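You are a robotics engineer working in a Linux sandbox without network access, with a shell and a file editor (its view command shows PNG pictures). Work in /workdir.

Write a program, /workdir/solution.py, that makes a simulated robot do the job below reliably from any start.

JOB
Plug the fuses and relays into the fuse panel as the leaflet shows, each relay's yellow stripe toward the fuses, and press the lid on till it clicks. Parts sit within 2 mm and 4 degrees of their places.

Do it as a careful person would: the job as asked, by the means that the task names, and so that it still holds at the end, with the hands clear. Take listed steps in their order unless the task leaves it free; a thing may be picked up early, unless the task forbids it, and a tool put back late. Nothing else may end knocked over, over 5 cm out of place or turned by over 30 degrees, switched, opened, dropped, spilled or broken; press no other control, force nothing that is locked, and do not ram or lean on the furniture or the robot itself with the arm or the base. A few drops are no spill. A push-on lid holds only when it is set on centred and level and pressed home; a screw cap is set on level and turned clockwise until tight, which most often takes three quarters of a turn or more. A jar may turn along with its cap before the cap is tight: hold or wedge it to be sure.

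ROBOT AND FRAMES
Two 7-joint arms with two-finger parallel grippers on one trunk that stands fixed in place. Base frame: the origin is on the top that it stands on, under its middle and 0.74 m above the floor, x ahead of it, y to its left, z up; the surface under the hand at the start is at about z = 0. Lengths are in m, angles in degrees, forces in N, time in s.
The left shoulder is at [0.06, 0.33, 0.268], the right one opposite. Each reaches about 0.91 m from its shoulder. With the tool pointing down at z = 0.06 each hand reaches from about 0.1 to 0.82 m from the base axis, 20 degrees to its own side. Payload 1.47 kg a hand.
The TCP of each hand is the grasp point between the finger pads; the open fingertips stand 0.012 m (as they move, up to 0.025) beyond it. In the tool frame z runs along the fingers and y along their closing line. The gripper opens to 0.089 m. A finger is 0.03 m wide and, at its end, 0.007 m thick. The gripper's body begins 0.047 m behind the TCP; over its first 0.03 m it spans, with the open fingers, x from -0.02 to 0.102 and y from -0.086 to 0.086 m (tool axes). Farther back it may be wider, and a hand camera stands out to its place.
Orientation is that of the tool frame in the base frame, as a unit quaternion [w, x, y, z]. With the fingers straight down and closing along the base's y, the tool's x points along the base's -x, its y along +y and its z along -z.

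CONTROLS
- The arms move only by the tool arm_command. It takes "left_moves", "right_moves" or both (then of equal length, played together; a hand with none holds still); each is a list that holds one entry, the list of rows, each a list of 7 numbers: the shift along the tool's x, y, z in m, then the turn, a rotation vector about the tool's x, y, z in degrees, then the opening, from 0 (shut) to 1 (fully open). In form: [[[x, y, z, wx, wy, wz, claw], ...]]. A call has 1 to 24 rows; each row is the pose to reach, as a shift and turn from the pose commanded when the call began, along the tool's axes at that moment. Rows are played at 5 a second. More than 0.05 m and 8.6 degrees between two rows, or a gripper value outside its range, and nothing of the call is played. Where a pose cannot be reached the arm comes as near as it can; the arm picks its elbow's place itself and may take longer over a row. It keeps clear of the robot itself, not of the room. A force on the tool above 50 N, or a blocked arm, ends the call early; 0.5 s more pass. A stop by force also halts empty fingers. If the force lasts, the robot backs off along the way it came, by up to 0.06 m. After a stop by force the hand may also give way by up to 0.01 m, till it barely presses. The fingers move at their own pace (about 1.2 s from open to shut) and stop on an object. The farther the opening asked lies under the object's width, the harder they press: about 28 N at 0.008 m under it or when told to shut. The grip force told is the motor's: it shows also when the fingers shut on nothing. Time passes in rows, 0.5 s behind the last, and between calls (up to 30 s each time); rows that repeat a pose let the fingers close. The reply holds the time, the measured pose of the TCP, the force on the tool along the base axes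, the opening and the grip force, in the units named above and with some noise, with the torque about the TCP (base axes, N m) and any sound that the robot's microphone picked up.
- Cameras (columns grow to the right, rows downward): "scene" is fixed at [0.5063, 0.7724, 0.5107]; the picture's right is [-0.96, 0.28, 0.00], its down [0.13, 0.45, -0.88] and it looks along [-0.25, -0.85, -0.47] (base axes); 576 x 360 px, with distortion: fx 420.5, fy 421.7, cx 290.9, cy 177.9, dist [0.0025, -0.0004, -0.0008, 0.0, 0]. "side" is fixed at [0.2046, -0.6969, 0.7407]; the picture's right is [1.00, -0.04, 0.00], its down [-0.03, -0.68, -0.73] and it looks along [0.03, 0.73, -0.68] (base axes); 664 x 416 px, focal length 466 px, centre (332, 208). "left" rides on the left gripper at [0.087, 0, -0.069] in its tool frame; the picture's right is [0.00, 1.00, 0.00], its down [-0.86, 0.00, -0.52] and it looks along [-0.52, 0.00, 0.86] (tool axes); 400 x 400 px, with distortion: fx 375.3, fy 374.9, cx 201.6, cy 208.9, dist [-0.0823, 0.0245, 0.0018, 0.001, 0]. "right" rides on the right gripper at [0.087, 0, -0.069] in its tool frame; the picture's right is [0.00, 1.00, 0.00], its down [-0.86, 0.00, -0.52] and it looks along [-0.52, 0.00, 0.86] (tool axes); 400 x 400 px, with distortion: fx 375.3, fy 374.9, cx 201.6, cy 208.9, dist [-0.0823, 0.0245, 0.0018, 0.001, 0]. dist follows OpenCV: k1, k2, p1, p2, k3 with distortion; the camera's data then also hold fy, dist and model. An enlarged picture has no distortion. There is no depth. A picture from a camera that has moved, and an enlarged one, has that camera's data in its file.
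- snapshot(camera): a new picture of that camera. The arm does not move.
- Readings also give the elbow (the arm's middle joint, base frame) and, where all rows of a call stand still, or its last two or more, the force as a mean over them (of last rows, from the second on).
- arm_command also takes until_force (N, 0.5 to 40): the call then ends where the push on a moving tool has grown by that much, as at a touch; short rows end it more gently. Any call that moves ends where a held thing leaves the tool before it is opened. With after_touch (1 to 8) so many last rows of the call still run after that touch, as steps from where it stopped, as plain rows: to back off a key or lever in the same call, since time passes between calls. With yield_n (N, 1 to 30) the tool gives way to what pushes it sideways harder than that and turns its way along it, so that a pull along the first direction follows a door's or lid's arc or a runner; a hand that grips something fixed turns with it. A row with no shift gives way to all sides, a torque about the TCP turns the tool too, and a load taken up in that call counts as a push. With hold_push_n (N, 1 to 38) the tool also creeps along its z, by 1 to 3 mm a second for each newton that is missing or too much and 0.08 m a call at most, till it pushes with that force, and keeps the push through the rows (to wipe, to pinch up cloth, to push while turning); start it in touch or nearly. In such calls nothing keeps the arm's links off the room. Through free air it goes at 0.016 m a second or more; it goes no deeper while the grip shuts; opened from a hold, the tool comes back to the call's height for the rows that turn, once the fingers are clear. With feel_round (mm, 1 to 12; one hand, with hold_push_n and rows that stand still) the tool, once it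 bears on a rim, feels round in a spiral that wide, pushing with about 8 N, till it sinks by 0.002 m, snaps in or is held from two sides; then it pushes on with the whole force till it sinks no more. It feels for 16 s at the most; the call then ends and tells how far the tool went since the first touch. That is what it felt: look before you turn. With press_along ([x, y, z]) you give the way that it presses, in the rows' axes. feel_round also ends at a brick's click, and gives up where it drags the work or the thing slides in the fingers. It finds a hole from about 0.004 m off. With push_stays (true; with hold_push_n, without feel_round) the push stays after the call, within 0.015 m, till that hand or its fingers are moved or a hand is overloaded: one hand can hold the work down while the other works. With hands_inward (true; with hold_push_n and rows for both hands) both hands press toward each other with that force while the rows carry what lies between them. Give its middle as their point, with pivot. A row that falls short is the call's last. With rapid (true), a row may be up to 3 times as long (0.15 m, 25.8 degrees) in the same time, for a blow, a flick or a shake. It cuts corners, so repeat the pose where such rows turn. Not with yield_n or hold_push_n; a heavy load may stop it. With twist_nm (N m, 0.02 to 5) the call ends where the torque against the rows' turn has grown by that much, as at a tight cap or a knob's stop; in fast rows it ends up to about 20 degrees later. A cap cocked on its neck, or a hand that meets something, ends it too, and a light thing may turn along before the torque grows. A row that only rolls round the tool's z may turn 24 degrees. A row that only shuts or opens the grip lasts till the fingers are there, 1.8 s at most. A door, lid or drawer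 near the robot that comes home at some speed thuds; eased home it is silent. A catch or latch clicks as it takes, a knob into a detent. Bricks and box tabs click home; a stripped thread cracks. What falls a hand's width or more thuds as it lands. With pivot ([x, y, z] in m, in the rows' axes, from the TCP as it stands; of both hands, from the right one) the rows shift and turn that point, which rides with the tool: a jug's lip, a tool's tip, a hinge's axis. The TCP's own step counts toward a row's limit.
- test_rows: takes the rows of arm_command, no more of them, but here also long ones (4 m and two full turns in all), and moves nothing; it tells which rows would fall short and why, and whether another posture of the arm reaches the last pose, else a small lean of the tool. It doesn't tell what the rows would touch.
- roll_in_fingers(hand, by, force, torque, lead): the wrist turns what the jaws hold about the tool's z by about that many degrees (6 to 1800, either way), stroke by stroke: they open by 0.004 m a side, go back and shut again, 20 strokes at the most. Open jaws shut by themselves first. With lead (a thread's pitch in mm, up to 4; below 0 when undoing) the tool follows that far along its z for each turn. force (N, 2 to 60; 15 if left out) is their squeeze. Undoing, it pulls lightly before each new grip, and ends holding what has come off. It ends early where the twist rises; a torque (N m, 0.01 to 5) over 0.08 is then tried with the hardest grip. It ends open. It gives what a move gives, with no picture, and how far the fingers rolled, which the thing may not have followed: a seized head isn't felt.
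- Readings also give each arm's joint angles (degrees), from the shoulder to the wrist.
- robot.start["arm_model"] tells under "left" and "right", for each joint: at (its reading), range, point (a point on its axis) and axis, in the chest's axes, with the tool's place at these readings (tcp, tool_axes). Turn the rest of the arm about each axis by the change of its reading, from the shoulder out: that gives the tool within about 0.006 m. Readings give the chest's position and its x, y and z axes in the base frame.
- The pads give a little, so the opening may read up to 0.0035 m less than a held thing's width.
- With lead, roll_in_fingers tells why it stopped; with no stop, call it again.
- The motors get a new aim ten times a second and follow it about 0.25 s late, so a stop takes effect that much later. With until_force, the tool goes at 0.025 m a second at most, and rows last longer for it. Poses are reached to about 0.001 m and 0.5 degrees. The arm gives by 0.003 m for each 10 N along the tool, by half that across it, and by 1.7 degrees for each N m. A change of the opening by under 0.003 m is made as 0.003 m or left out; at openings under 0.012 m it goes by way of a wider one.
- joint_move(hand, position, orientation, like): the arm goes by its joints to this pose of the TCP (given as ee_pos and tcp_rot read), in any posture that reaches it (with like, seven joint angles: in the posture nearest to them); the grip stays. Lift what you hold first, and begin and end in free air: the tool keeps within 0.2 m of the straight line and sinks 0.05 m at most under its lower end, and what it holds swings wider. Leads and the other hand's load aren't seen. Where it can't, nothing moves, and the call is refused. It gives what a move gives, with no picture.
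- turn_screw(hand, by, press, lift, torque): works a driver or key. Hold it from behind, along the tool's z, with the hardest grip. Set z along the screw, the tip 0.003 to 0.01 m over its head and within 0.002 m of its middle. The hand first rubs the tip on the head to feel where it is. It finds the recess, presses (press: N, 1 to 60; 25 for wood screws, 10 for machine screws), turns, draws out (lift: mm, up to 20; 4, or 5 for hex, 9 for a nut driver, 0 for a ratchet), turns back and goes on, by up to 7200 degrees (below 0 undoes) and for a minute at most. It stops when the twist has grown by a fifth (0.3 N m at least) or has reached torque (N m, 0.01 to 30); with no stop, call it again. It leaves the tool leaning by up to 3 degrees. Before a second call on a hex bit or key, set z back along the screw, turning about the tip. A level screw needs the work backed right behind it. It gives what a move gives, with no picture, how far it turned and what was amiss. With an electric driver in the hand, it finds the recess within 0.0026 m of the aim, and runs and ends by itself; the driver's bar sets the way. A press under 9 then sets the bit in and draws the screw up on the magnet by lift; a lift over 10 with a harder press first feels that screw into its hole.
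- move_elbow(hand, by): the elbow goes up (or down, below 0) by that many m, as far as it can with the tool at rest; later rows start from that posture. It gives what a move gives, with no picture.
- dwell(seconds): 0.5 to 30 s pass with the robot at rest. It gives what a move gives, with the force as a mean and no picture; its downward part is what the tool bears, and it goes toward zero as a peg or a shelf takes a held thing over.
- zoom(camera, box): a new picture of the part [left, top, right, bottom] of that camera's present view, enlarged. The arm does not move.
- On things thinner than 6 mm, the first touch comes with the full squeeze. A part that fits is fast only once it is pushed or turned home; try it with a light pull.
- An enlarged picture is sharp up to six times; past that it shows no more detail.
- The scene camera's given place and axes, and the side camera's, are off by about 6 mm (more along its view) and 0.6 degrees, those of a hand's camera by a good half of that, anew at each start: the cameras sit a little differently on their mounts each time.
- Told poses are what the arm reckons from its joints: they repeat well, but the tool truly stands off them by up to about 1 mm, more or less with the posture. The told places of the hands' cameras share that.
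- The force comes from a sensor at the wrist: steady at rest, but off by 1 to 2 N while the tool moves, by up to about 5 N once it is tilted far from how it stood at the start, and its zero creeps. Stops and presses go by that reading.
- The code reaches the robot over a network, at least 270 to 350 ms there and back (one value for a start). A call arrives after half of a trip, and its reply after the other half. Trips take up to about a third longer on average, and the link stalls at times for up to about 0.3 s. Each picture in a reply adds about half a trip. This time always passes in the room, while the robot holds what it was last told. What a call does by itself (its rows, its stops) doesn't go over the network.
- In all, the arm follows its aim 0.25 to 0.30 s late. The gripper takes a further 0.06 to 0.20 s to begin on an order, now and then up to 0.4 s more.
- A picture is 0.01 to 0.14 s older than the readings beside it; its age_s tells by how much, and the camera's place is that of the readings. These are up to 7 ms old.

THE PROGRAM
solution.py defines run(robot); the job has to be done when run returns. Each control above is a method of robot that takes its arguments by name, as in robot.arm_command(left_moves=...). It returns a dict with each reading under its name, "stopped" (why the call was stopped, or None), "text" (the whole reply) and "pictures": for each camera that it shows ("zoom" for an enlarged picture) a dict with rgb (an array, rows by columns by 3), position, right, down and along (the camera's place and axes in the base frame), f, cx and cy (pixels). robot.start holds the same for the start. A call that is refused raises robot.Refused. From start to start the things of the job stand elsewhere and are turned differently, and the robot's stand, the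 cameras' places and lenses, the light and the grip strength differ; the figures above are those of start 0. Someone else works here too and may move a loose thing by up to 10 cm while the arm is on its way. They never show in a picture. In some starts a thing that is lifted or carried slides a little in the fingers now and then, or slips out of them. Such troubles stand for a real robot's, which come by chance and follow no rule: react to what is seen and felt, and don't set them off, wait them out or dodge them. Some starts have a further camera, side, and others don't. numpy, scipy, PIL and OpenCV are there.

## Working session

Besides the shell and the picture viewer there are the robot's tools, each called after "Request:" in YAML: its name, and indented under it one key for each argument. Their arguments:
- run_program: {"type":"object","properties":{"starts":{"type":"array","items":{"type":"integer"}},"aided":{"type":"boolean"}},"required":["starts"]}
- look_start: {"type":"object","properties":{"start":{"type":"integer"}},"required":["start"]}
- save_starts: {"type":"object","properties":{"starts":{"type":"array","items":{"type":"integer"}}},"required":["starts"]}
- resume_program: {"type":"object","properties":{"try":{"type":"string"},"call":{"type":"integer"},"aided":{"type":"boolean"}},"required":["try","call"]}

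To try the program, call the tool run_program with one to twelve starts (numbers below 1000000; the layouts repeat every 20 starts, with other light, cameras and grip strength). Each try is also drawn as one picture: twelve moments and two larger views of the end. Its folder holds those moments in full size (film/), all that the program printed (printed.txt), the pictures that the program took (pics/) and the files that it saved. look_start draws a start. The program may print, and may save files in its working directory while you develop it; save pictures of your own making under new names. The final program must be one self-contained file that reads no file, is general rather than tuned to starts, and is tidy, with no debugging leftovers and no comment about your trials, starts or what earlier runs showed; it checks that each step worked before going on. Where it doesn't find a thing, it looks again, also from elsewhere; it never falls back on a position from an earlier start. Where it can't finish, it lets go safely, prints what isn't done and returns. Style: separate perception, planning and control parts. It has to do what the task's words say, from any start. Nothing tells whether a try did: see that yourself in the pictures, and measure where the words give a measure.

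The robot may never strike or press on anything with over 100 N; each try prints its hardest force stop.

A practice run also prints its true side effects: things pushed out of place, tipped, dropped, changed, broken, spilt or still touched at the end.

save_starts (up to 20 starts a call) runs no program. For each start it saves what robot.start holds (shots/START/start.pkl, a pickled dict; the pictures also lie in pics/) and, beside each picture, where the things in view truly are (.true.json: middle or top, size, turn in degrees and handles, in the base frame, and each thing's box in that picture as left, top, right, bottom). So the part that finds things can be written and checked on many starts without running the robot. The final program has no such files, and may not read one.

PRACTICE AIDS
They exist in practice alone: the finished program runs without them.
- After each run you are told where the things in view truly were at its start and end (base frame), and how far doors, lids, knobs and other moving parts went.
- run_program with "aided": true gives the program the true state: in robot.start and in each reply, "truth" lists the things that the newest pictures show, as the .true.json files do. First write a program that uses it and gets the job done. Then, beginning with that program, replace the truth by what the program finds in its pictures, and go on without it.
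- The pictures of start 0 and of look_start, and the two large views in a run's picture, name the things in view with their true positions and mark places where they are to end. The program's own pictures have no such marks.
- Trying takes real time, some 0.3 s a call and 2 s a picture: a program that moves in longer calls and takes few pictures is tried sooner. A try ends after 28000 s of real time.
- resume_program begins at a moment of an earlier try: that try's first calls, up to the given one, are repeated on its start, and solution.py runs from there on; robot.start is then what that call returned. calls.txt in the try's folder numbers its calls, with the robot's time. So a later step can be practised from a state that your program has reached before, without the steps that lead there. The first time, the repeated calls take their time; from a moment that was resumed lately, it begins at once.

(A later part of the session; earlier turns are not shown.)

Request:
run_program:
  starts: [5200,7341,12986,33307,48128,90469,150730,271851,404043,612355,777777,958212]

```text
start 5200: the program ran to its end; ended at 1226 s after 596 calls; force stops 0; side effects: none; picture: runs/024_start5200/film.png
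truly, at the start (base frame, m): maxi fuse middle [0.472, 0.114, 0.004], turned -44.0 degrees; maxi fuse middle [0.456, 0.228, 0.004], turned -180.0 degrees; maxi fuse middle [0.362, 0.309, 0.004], turned -51.0 degrees; maxi fuse middle [0.089, 0.062, 0.004], turned 164.0 degrees; maxi fuse middle [0.196, 0.205, 0.004], turned 136.0 degrees; maxi fuse middle [0.4, 0.105, 0.004], turned 137.0 degrees; plug-in relay middle [0.173, -0.29, 0.014], turned -91.0 degrees; plug-in relay middle [0.457, -0.324, 0.014], turned -85.0 degrees; plug-in relay middle [0.225, 0.014, 0.014], turned 19.0 degrees; plug-in relay middle [0.212, -0.131, 0.014], turned 17.0 degrees; fuse panel lid middle [0.428, -0.055, 0.031], turned -92.0 degrees; fuse leaflet middle [0.639, -0.127, 0.133], turned -87.0 degrees
truly, at the end (base frame, m): maxi fuse middle [0.286, -0.003, 0.041], turned -90.0 degrees; maxi fuse middle [0.286, -0.127, 0.041], turned -90.0 degrees; maxi fuse middle [0.286, -0.065, 0.041], turned -90.0 degrees; maxi fuse middle [0.286, 0.028, 0.041], turned -90.0 degrees; maxi fuse middle [0.286, -0.034, 0.041], turned -90.0 degrees; maxi fuse middle [0.286, -0.096, 0.041], turned -90.0 degrees; plug-in relay middle [0.334, -0.027, 0.043], turned -90.0 degrees; plug-in relay middle [0.334, -0.12, 0.043], turned -90.0 degrees; plug-in relay middle [0.334, 0.02, 0.043], turned -90.0 degrees; plug-in relay middle [0.334, -0.073, 0.043], turned -90.0 degrees; fuse panel lid middle [0.31, -0.05, 0.058], turned -90.0 degrees

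start 7341: the program ran to its end; ended at 1261 s after 618 calls; force stops 0; side effects: none; picture: runs/024_start7341/film.png
truly, at the start (base frame, m): maxi fuse middle [0.262, 0.075, 0.01], turned 86.0 degrees; maxi fuse middle [0.331, 0.072, 0.004], turned -101.0 degrees; maxi fuse middle [0.106, -0.112, 0.004], turned -44.0 degrees; maxi fuse middle [0.349, 0.293, 0.004], turned 14.0 degrees; maxi fuse middle [0.439, 0.146, 0.004], turned -75.0 degrees; maxi fuse middle [0.376, 0.187, 0.004], turned -127.0 degrees; plug-in relay middle [0.123, -0.171, 0.014], turned -80.0 degrees; plug-in relay middle [0.4, -0.392, 0.014], turned -138.0 degrees; plug-in relay middle [0.34, -0.279, 0.014], turned 117.0 degrees; plug-in relay middle [0.409, -0.282, 0.014], turned 4.0 degrees; fuse panel lid middle [0.413, -0.075, 0.031], turned -94.0 degrees; fuse leaflet middle [0.6, -0.074, 0.133], turned -89.0 degrees
truly, at the end (base frame, m): maxi fuse middle [0.236, -0.003, 0.041], turned -90.0 degrees; maxi fuse middle [0.236, -0.127, 0.041], turned -90.0 degrees; maxi fuse middle [0.236, -0.065, 0.041], turned -90.0 degrees; maxi fuse middle [0.236, 0.028, 0.041], turned -90.0 degrees; maxi fuse middle [0.236, -0.034, 0.041], turned -90.0 degrees; maxi fuse middle [0.236, -0.096, 0.041], turned -90.0 degrees; plug-in relay middle [0.284, -0.027, 0.043], turned -90.0 degrees; plug-in relay middle [0.284, -0.12, 0.043], turned -90.0 degrees; plug-in relay middle [0.284, 0.02, 0.043], turned -90.0 degrees; plug-in relay middle [0.284, -0.073, 0.043], turned -90.0 degrees; fuse panel lid middle [0.26, -0.05, 0.058], turned -90.0 degrees; trailer hub middle [0.24, 0.585, 0.03], turned -90.0 degrees; hub leaflet middle [0.558, 0.75, 0.133], turned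 -90.0 degrees
R1: the relay was not between the fingers

start 12986: the program ran to its end; ended at 1366 s after 605 calls; force stops 0; side effects: none; picture: runs/024_start12986/film.png
truly, at the start (base frame, m): maxi fuse middle [0.16, 0.246, 0.004], turned -24.0 degrees; maxi fuse middle [0.169, 0.141, 0.004], turned -60.0 degrees; maxi fuse middle [0.235, 0.104, 0.004], turned 91.0 degrees; maxi fuse middle [0.418, 0.19, 0.004], turned 161.0 degrees; maxi fuse middle [0.427, 0.289, 0.004], turned 124.0 degrees; maxi fuse middle [0.214, 0.032, 0.004], turned -60.0 degrees; plug-in relay middle [0.103, -0.109, 0.014], turned 141.0 degrees; plug-in relay middle [0.404, -0.103, 0.014], turned 126.0 degrees; plug-in relay middle [0.207, -0.167, 0.014], turned 125.0 degrees; plug-in relay middle [0.258, -0.084, 0.014], turned -89.0 degrees; fuse panel lid middle [0.431, 0.044, 0.031], turned -91.0 degrees; fuse leaflet middle [0.625, -0.024, 0.133], turned -89.0 degrees
truly, at the end (base frame, m): maxi fuse middle [0.286, 0.097, 0.041], turned -90.0 degrees; maxi fuse middle [0.286, -0.027, 0.041], turned -90.0 degrees; maxi fuse middle [0.286, 0.034, 0.041], turned -90.0 degrees; maxi fuse middle [0.286, 0.128, 0.041], turned -90.0 degrees; maxi fuse middle [0.286, 0.066, 0.041], turned -90.0 degrees; maxi fuse middle [0.286, 0.003, 0.041], turned -90.0 degrees; plug-in relay middle [0.334, 0.073, 0.043], turned -90.0 degrees; plug-in relay middle [0.334, -0.02, 0.043], turned -90.0 degrees; plug-in relay middle [0.334, 0.12, 0.043], turned -91.0 degrees; plug-in relay middle [0.334, 0.027, 0.043], turned -90.0 degrees; fuse panel lid middle [0.31, 0.05, 0.058], turned -90.0 degrees; trailer hub middle [0.29, 0.685, 0.03], turned -90.0 degrees

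start 33307: the program ran to its end; ended at 1087 s after 537 calls; force stops 0; side effects: none; picture: runs/024_start33307/film.png
truly, at the start (base frame, m): maxi fuse middle [0.345, 0.136, 0.004], turned 164.0 degrees; maxi fuse middle [0.409, 0.118, 0.004], turned 75.0 degrees; maxi fuse middle [0.371, 0.288, 0.004], turned 17.0 degrees; maxi fuse middle [0.395, 0.23, 0.004], turned 70.0 degrees; maxi fuse middle [0.144, 0.263, 0.004], turned -7.0 degrees; maxi fuse middle [0.276, 0.369, 0.004], turned 5.0 degrees; plug-in relay middle [0.162, -0.173, 0.014], turned -61.0 degrees; plug-in relay middle [0.394, -0.309, 0.014], turned 23.0 degrees; plug-in relay middle [0.428, -0.2, 0.014], turned -58.0 degrees; plug-in relay middle [0.22, -0.308, 0.014], turned 179.0 degrees; fuse panel lid middle [0.41, -0.031, 0.031], turned -93.0 degrees; fuse leaflet middle [0.592, -0.04, 0.133], turned -92.0 degrees
truly, at the end (base frame, m): maxi fuse middle [0.236, 0.047, 0.041], turned -90.0 degrees; maxi fuse middle [0.236, -0.077, 0.041], turned -90.0 degrees; maxi fuse middle [0.236, -0.015, 0.041], turned -90.0 degrees; maxi fuse middle [0.236, 0.078, 0.041], turned -90.0 degrees; maxi fuse middle [0.236, 0.016, 0.041], turned -90.0 degrees; maxi fuse middle [0.236, -0.046, 0.041], turned -90.0 degrees; plug-in relay middle [0.284, 0.023, 0.043], turned -90.0 degrees; plug-in relay middle [0.284, -0.07, 0.043], turned -90.0 degrees; plug-in relay middle [0.284, 0.07, 0.043], turned -90.0 degrees; plug-in relay middle [0.284, -0.023, 0.043], turned -90.0 degrees; fuse panel lid middle [0.26, 0.0, 0.058], turned -90.0 degrees; trailer hub middle [0.24, 0.635, 0.03], turned -90.0 degrees

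start 48128: the program ran to its end; ended at 1180 s after 544 calls; force stops 0; side effects: none; picture: runs/024_start48128/film.png
truly, at the start (base frame, m): maxi fuse middle [0.178, 0.237, 0.004], turned 166.0 degrees; maxi fuse middle [0.144, -0.022, 0.004], turned 75.0 degrees; maxi fuse middle [0.491, 0.134, 0.004], turned -103.0 degrees; maxi fuse middle [0.252, 0.075, 0.004], turned 123.0 degrees; maxi fuse middle [0.227, -0.011, 0.004], turned 123.0 degrees; maxi fuse middle [0.428, 0.205, 0.004], turned -110.0 degrees; plug-in relay middle [0.437, -0.201, 0.014], turned 108.0 degrees; plug-in relay middle [0.359, -0.17, 0.014], turned -176.0 degrees; plug-in relay middle [0.215, -0.202, 0.014], turned 147.0 degrees; plug-in relay middle [0.533, -0.215, 0.014], turned -147.0 degrees; fuse panel lid middle [0.455, -0.05, 0.031], turned -90.0 degrees; fuse leaflet middle [0.636, 0.041, 0.133], turned -94.0 degrees
truly, at the end (base frame, m): maxi fuse middle [0.286, -0.003, 0.041], turned -90.0 degrees; maxi fuse middle [0.286, -0.127, 0.041], turned -90.0 degrees; maxi fuse middle [0.286, -0.065, 0.041], turned -90.0 degrees; maxi fuse middle [0.286, 0.028, 0.041], turned -90.0 degrees; maxi fuse middle [0.286, -0.034, 0.041], turned -90.0 degrees; maxi fuse middle [0.286, -0.096, 0.041], turned -90.0 degrees; plug-in relay middle [0.334, -0.027, 0.043], turned -90.0 degrees; plug-in relay middle [0.334, -0.12, 0.043], turned -90.0 degrees; plug-in relay middle [0.334, 0.02, 0.043], turned -90.0 degrees; plug-in relay middle [0.334, -0.073, 0.043], turned -90.0 degrees; fuse panel lid middle [0.31, -0.05, 0.058], turned -90.0 degrees; trailer hub middle [0.29, 0.585, 0.03], turned -90.0 degrees

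start 90469: the program ran to its end; ended at 1140 s after 536 calls; force stops 0; side effects: none; picture: runs/024_start90469/film.png
truly, at the start (base frame, m): maxi fuse middle [0.225, 0.088, 0.004], turned 66.0 degrees; maxi fuse middle [0.494, 0.189, 0.004], turned 36.0 degrees; maxi fuse middle [0.299, 0.279, 0.004], turned -99.0 degrees; maxi fuse middle [0.48, 0.124, 0.004], turned -54.0 degrees; maxi fuse middle [0.13, 0.086, 0.004], turned -72.0 degrees; maxi fuse middle [0.19, 0.162, 0.004], turned -154.0 degrees; plug-in relay middle [0.117, -0.223, 0.014], turned 172.0 degrees; plug-in relay middle [0.296, -0.182, 0.018], turned -152.0 degrees; plug-in relay middle [0.16, -0.031, 0.014], turned -121.0 degrees; plug-in relay middle [0.202, -0.248, 0.014], turned 36.0 degrees; fuse panel lid middle [0.444, -0.032, 0.031], turned -79.0 degrees; fuse leaflet middle [0.641, -0.085, 0.133], turned -87.0 degrees
truly, at the end (base frame, m): maxi fuse middle [0.286, -0.004, 0.041], turned -90.0 degrees; maxi fuse middle [0.286, -0.128, 0.041], turned -90.0 degrees; maxi fuse middle [0.286, -0.066, 0.041], turned -90.0 degrees; maxi fuse middle [0.286, 0.027, 0.041], turned -90.0 degrees; maxi fuse middle [0.286, -0.034, 0.041], turned -90.0 degrees; maxi fuse middle [0.286, -0.096, 0.041], turned -90.0 degrees; plug-in relay middle [0.334, -0.027, 0.043], turned -90.0 degrees; plug-in relay middle [0.334, -0.12, 0.043], turned -90.0 degrees; plug-in relay middle [0.334, 0.02, 0.043], turned -90.0 degrees; plug-in relay middle [0.334, -0.073, 0.043], turned -90.0 degrees; fuse panel lid middle [0.31, -0.05, 0.058], turned -90.0 degrees; trailer hub middle [0.29, 0.585, 0.03], turned -90.0 degrees

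start 150730: the program ran to its end; ended at 1178 s after 548 calls; force stops 0; side effects: none; picture: runs/024_start150730/film.png
truly, at the start (base frame, m): maxi fuse middle [0.11, 0.126, 0.004], turned 176.0 degrees; maxi fuse middle [0.254, 0.248, 0.004], turned -52.0 degrees; maxi fuse middle [0.439, 0.234, 0.004], turned -57.0 degrees; maxi fuse middle [0.218, 0.123, 0.004], turned 28.0 degrees; maxi fuse middle [0.467, 0.106, 0.004], turned 83.0 degrees; maxi fuse middle [0.404, 0.108, 0.004], turned 162.0 degrees; plug-in relay middle [0.406, -0.199, 0.014], turned -75.0 degrees; plug-in relay middle [0.18, -0.207, 0.014], turned -45.0 degrees; plug-in relay middle [0.154, -0.04, 0.014], turned -63.0 degrees; plug-in relay middle [0.429, -0.386, 0.014], turned 33.0 degrees; fuse panel lid middle [0.432, -0.046, 0.031], turned -95.0 degrees; fuse leaflet middle [0.634, 0.027, 0.133], turned -86.0 degrees
truly, at the end (base frame, m): maxi fuse middle [0.286, -0.003, 0.041], turned -90.0 degrees; maxi fuse middle [0.286, -0.127, 0.041], turned -90.0 degrees; maxi fuse middle [0.286, -0.065, 0.041], turned -90.0 degrees; maxi fuse middle [0.286, 0.028, 0.041], turned -90.0 degrees; maxi fuse middle [0.286, -0.034, 0.041], turned -90.0 degrees; maxi fuse middle [0.286, -0.096, 0.041], turned -90.0 degrees; plug-in relay middle [0.334, -0.027, 0.043], turned -90.0 degrees; plug-in relay middle [0.334, -0.12, 0.043], turned -90.0 degrees; plug-in relay middle [0.334, 0.02, 0.043], turned -90.0 degrees; plug-in relay middle [0.334, -0.073, 0.043], turned -90.0 degrees; fuse panel lid middle [0.31, -0.05, 0.058], turned -90.0 degrees; trailer hub middle [0.29, 0.585, 0.03], turned -90.0 degrees
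R4: the relay slipped out of the right hand

start 271851: the program ran to its end; ended at 1406 s after 693 calls; force stops 0; side effects: none; picture: runs/024_start271851/film.png
truly, at the start (base frame, m): maxi fuse middle [0.214, 0.195, 0.004], turned 112.0 degrees; maxi fuse middle [0.396, 0.3, 0.004], turned -84.0 degrees; maxi fuse middle [0.219, -0.045, 0.004], turned 119.0 degrees; maxi fuse middle [0.475, 0.303, 0.004], turned -132.0 degrees; maxi fuse middle [0.425, 0.238, 0.004], turned -174.0 degrees; maxi fuse middle [0.23, 0.025, 0.004], turned -36.0 degrees; plug-in relay middle [0.208, -0.203, 0.014], turned -110.0 degrees; plug-in relay middle [0.129, -0.071, 0.014], turned 28.0 degrees; plug-in relay middle [0.428, -0.055, 0.014], turned -8.0 degrees; plug-in relay middle [0.422, -0.164, 0.014], turned 53.0 degrees; fuse panel lid middle [0.44, 0.092, 0.031], turned -95.0 degrees; fuse leaflet middle [0.631, 0.05, 0.133], turned -88.0 degrees
truly, at the end (base frame, m): maxi fuse middle [0.286, 0.097, 0.041], turned -90.0 degrees; maxi fuse middle [0.286, -0.027, 0.041], turned -90.0 degrees; maxi fuse middle [0.286, 0.035, 0.041], turned -90.0 degrees; maxi fuse middle [0.286, 0.128, 0.041], turned -90.0 degrees; maxi fuse middle [0.286, 0.066, 0.041], turned -90.0 degrees; maxi fuse middle [0.286, 0.004, 0.041], turned -90.0 degrees; plug-in relay middle [0.334, 0.073, 0.043], turned -90.0 degrees; plug-in relay middle [0.334, -0.02, 0.043], turned -90.0 degrees; plug-in relay middle [0.334, 0.12, 0.043], turned -90.0 degrees; plug-in relay middle [0.334, 0.027, 0.043], turned -89.0 degrees; fuse panel lid middle [0.31, 0.05, 0.058], turned -90.0 degrees; trailer hub middle [0.29, 0.685, 0.03], turned -90.0 degrees
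R2: the relay slipped out of the right hand
F5: the fuse has slid too far for handing over
F6: the fuse was not between the fingers

start 404043: the program ran to its end; ended at 1161 s after 560 calls; force stops 0; side effects: none; picture: runs/024_start404043/film.png
truly, at the start (base frame, m): maxi fuse middle [0.146, -0.037, 0.004], turned 126.0 degrees; maxi fuse middle [0.146, 0.161, 0.004], turned -72.0 degrees; maxi fuse middle [0.231, 0.179, 0.004], turned -4.0 degrees; maxi fuse middle [0.333, -0.017, 0.005], turned 59.0 degrees; maxi fuse middle [0.205, -0.255, 0.004], turned -148.0 degrees; maxi fuse middle [0.445, 0.053, 0.004], turned 131.0 degrees; plug-in relay middle [0.408, -0.239, 0.014], turned -25.0 degrees; plug-in relay middle [0.452, -0.315, 0.014], turned 151.0 degrees; plug-in relay middle [0.215, -0.132, 0.014], turned -147.0 degrees; plug-in relay middle [0.261, -0.497, 0.014], turned 0.0 degrees; fuse panel lid middle [0.44, -0.092, 0.031], turned -95.0 degrees; fuse leaflet middle [0.633, -0.168, 0.133], turned -91.0 degrees
truly, at the end (base frame, m): maxi fuse middle [0.286, -0.103, 0.041], turned -90.0 degrees; maxi fuse middle [0.286, -0.227, 0.041], turned -90.0 degrees; maxi fuse middle [0.286, -0.165, 0.042], turned -90.0 degrees; maxi fuse middle [0.286, -0.072, 0.041], turned -90.0 degrees; maxi fuse middle [0.286, -0.134, 0.041], turned -90.0 degrees; maxi fuse middle [0.286, -0.196, 0.041], turned -90.0 degrees; plug-in relay middle [0.334, -0.127, 0.043], turned -90.0 degrees; plug-in relay middle [0.334, -0.22, 0.043], turned -91.0 degrees; plug-in relay middle [0.334, -0.08, 0.043], turned -90.0 degrees; plug-in relay middle [0.334, -0.173, 0.043], turned -89.0 degrees; fuse panel lid middle [0.31, -0.15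, 0.058], turned -90.0 degrees; trailer hub middle [0.29, 0.485, 0.03], turned -90.0 degrees; hub leaflet middle [0.608, 0.65, 0.133], turned -90.0 degrees

start 612355: the program ran to its end; ended at 1614 s after 733 calls; force stops 0; side effects: none; picture: runs/024_start612355/film.png
truly, at the start (base frame, m): maxi fuse middle [0.133, 0.108, 0.004], turned 137.0 degrees; maxi fuse middle [0.39, 0.151, 0.004], turned 54.0 degrees; maxi fuse middle [0.092, 0.0, 0.004], turned -81.0 degrees; maxi fuse middle [0.003, 0.125, 0.004], turned -87.0 degrees; maxi fuse middle [0.22, 0.34, 0.004], turned 158.0 degrees; maxi fuse middle [0.419, 0.323, 0.004], turned 74.0 degrees; plug-in relay middle [0.39, -0.238, 0.014], turned 177.0 degrees; plug-in relay middle [0.322, -0.161, 0.014], turned -147.0 degrees; plug-in relay middle [0.078, -0.12, 0.014], turned 98.0 degrees; plug-in relay middle [0.205, -0.14, 0.014], turned -91.0 degrees; fuse panel lid middle [0.338, 0.002, 0.031], turned -100.0 degrees; fuse leaflet middle [0.543, -0.063, 0.133], turned -88.0 degrees
truly, at the end (base frame, m): maxi fuse middle [0.186, 0.047, 0.041], turned -90.0 degrees; maxi fuse middle [0.186, -0.077, 0.041], turned -90.0 degrees; maxi fuse middle [0.186, -0.015, 0.041], turned -90.0 degrees; maxi fuse middle [0.186, 0.078, 0.041], turned -90.0 degrees; maxi fuse middle [0.186, 0.016, 0.041], turned -90.0 degrees; maxi fuse middle [0.186, -0.046, 0.041], turned -90.0 degrees; plug-in relay middle [0.234, 0.023, 0.043], turned -90.0 degrees; plug-in relay middle [0.234, -0.07, 0.043], turned -90.0 degrees; plug-in relay middle [0.234, 0.07, 0.043], turned -90.0 degrees; plug-in relay middle [0.234, -0.023, 0.043], turned -90.0 degrees; fuse panel lid middle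 [0.21, 0.0, 0.058], turned -90.0 degrees; trailer hub middle [0.19, 0.635, 0.03], turned -90.0 degrees; hub leaflet middle [0.508, 0.8, 0.133], turned -90.0 degrees
R1: the relay was not between the fingers

start 777777: the program ran to its end; ended at 1242 s after 598 calls; force stops 0; side effects: none; picture: runs/024_start777777/film.png
truly, at the start (base frame, m): maxi fuse middle [0.125, 0.175, 0.004], turned -14.0 degrees; maxi fuse middle [0.119, 0.059, 0.004], turned 28.0 degrees; maxi fuse middle [0.204, 0.128, 0.004], turned -11.0 degrees; maxi fuse middle [0.236, 0.071, 0.004], turned -78.0 degrees; maxi fuse middle [0.232, -0.005, 0.004], turned -60.0 degrees; maxi fuse middle [0.309, 0.427, 0.004], turned 7.0 degrees; plug-in relay middle [0.417, -0.111, 0.014], turned 19.0 degrees; plug-in relay middle [0.212, -0.092, 0.014], turned -85.0 degrees; plug-in relay middle [0.457, -0.202, 0.014], turned -131.0 degrees; plug-in relay middle [0.479, -0.102, 0.014], turned 151.0 degrees; fuse panel lid middle [0.435, 0.066, 0.031], turned 88.0 degrees; fuse leaflet middle [0.644, 0.05, 0.133], turned -90.0 degrees
truly, at the end (base frame, m): maxi fuse middle [0.286, 0.096, 0.041], turned -90.0 degrees; maxi fuse middle [0.286, -0.027, 0.041], turned -90.0 degrees; maxi fuse middle [0.286, 0.035, 0.041], turned -90.0 degrees; maxi fuse middle [0.286, 0.127, 0.041], turned -90.0 degrees; maxi fuse middle [0.286, 0.065, 0.041], turned -90.0 degrees; maxi fuse middle [0.286, 0.004, 0.041], turned -90.0 degrees; plug-in relay middle [0.334, 0.073, 0.043], turned -91.0 degrees; plug-in relay middle [0.334, -0.02, 0.043], turned -90.0 degrees; plug-in relay middle [0.334, 0.12, 0.043], turned -90.0 degrees; plug-in relay middle [0.334, 0.027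, 0.043], turned -90.0 degrees; fuse panel lid middle [0.31, 0.05, 0.058], turned 90.0 degrees; trailer hub middle [0.29, 0.685, 0.03], turned -90.0 degrees
F2: the fuse was not between the fingers

start 958212: the program ran to its end; ended at 1226 s after 608 calls; force stops 0; side effects: none; picture: runs/024_start958212/film.png
truly, at the start (base frame, m): maxi fuse middle [0.433, 0.248, 0.004], turned 126.0 degrees; maxi fuse middle [0.232, 0.241, 0.004], turned 131.0 degrees; maxi fuse middle [0.324, -0.18, 0.008], turned -27.0 degrees; maxi fuse middle [0.413, 0.094, 0.004], turned -74.0 degrees; maxi fuse middle [0.395, 0.167, 0.004], turned 130.0 degrees; maxi fuse middle [0.202, -0.086, 0.004], turned 97.0 degrees; plug-in relay middle [0.422, -0.291, 0.014], turned -89.0 degrees; plug-in relay middle [0.453, -0.193, 0.014], turned -71.0 degrees; plug-in relay middle [0.139, -0.033, 0.014], turned 173.0 degrees; plug-in relay middle [0.2, -0.401, 0.014], turned -144.0 degrees; fuse panel lid middle [0.436, -0.045, 0.031], turned -91.0 degrees; fuse leaflet middle [0.635, -0.068, 0.133], turned -90.0 degrees
truly, at the end (base frame, m): maxi fuse middle [0.286, -0.003, 0.041], turned -90.0 degrees; maxi fuse middle [0.286, -0.127, 0.041], turned -90.0 degrees; maxi fuse middle [0.286, -0.065, 0.041], turned -90.0 degrees; maxi fuse middle [0.286, 0.028, 0.041], turned -90.0 degrees; maxi fuse middle [0.286, -0.034, 0.041], turned -90.0 degrees; maxi fuse middle [0.286, -0.096, 0.041], turned -90.0 degrees; plug-in relay middle [0.334, -0.027, 0.043], turned -90.0 degrees; plug-in relay middle [0.334, -0.12, 0.043], turned -90.0 degrees; plug-in relay middle [0.334, 0.02, 0.043], turned -90.0 degrees; plug-in relay middle [0.334, -0.073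, 0.043], turned -90.0 degrees; fuse panel lid middle [0.31, -0.05, 0.058], turned -90.0 degrees; trailer hub middle [0.29, 0.585, 0.03], turned -90.0 degrees
```

View /workdir/runs/024_start958212/film.png

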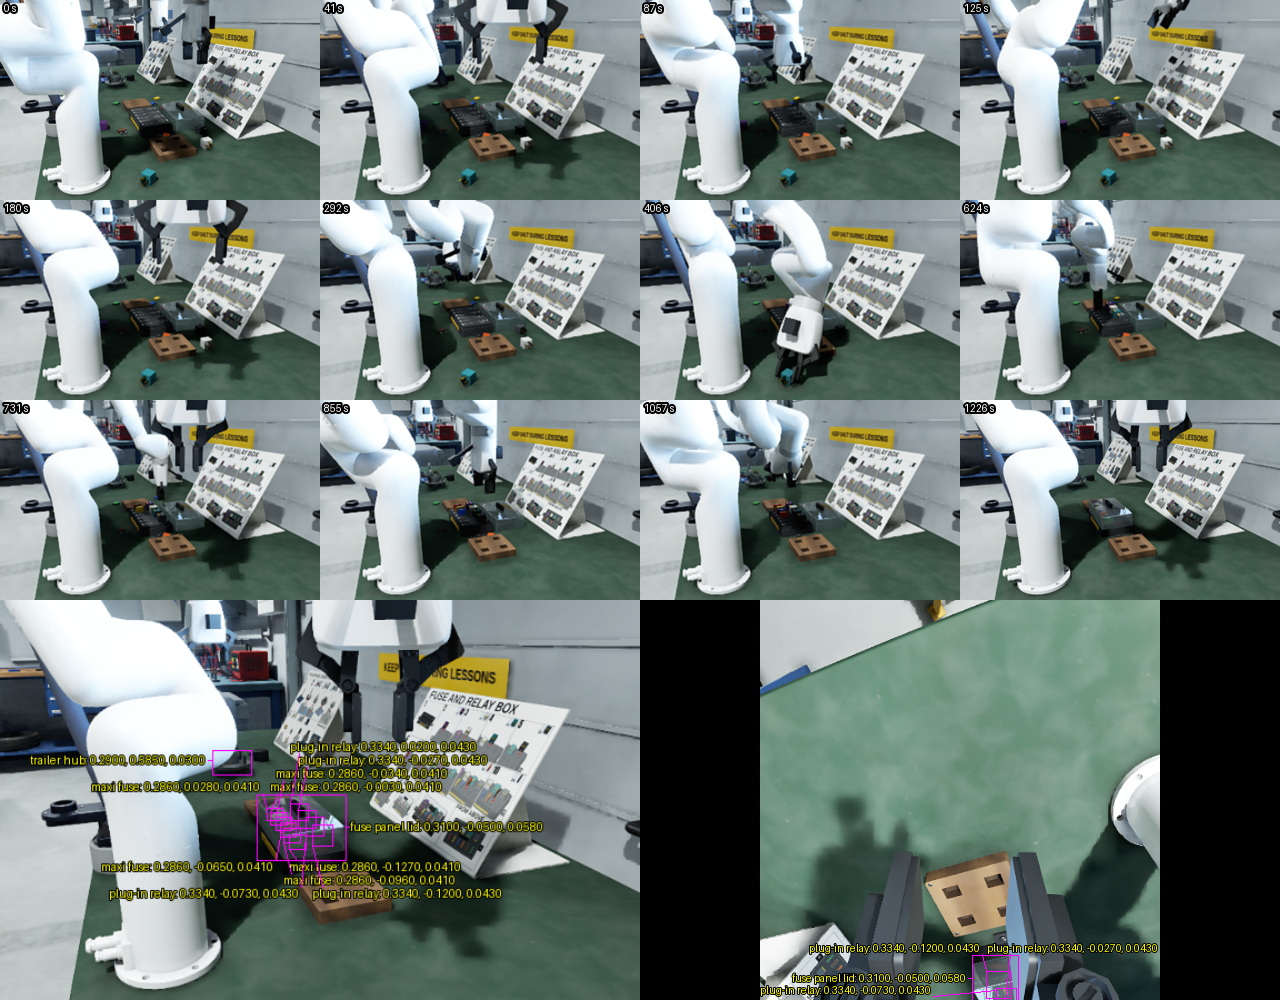

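```bash
cd /workdir && cmp solution.py runs/024_start958212/solution.py && echo "same file as tried"; cat runs/023_*/printed.txt runs/024_*/printed.txt | sed -E 's/^[A-Za-z0-9]+: //; s/(fuse|relay)/part/; s/(left|right) hand/hand/' | sort | uniq -c; grep -c "Giving up" runs/02[34]_*/printed.txt | grep -v ":0"; grep -n -i -E "start [0-9]|trial|earlier run|imwrite|\.save\(|np\.load|json" solution.py
```

```text
same file as tried
      1 a part is not where it was seen
      1 the fingers met something on their way down
      5 the part has slid too far for handing over
      1 the part has slid too far in the fingers
      7 the part slipped out of the hand
      5 the part was not between the fingers
```

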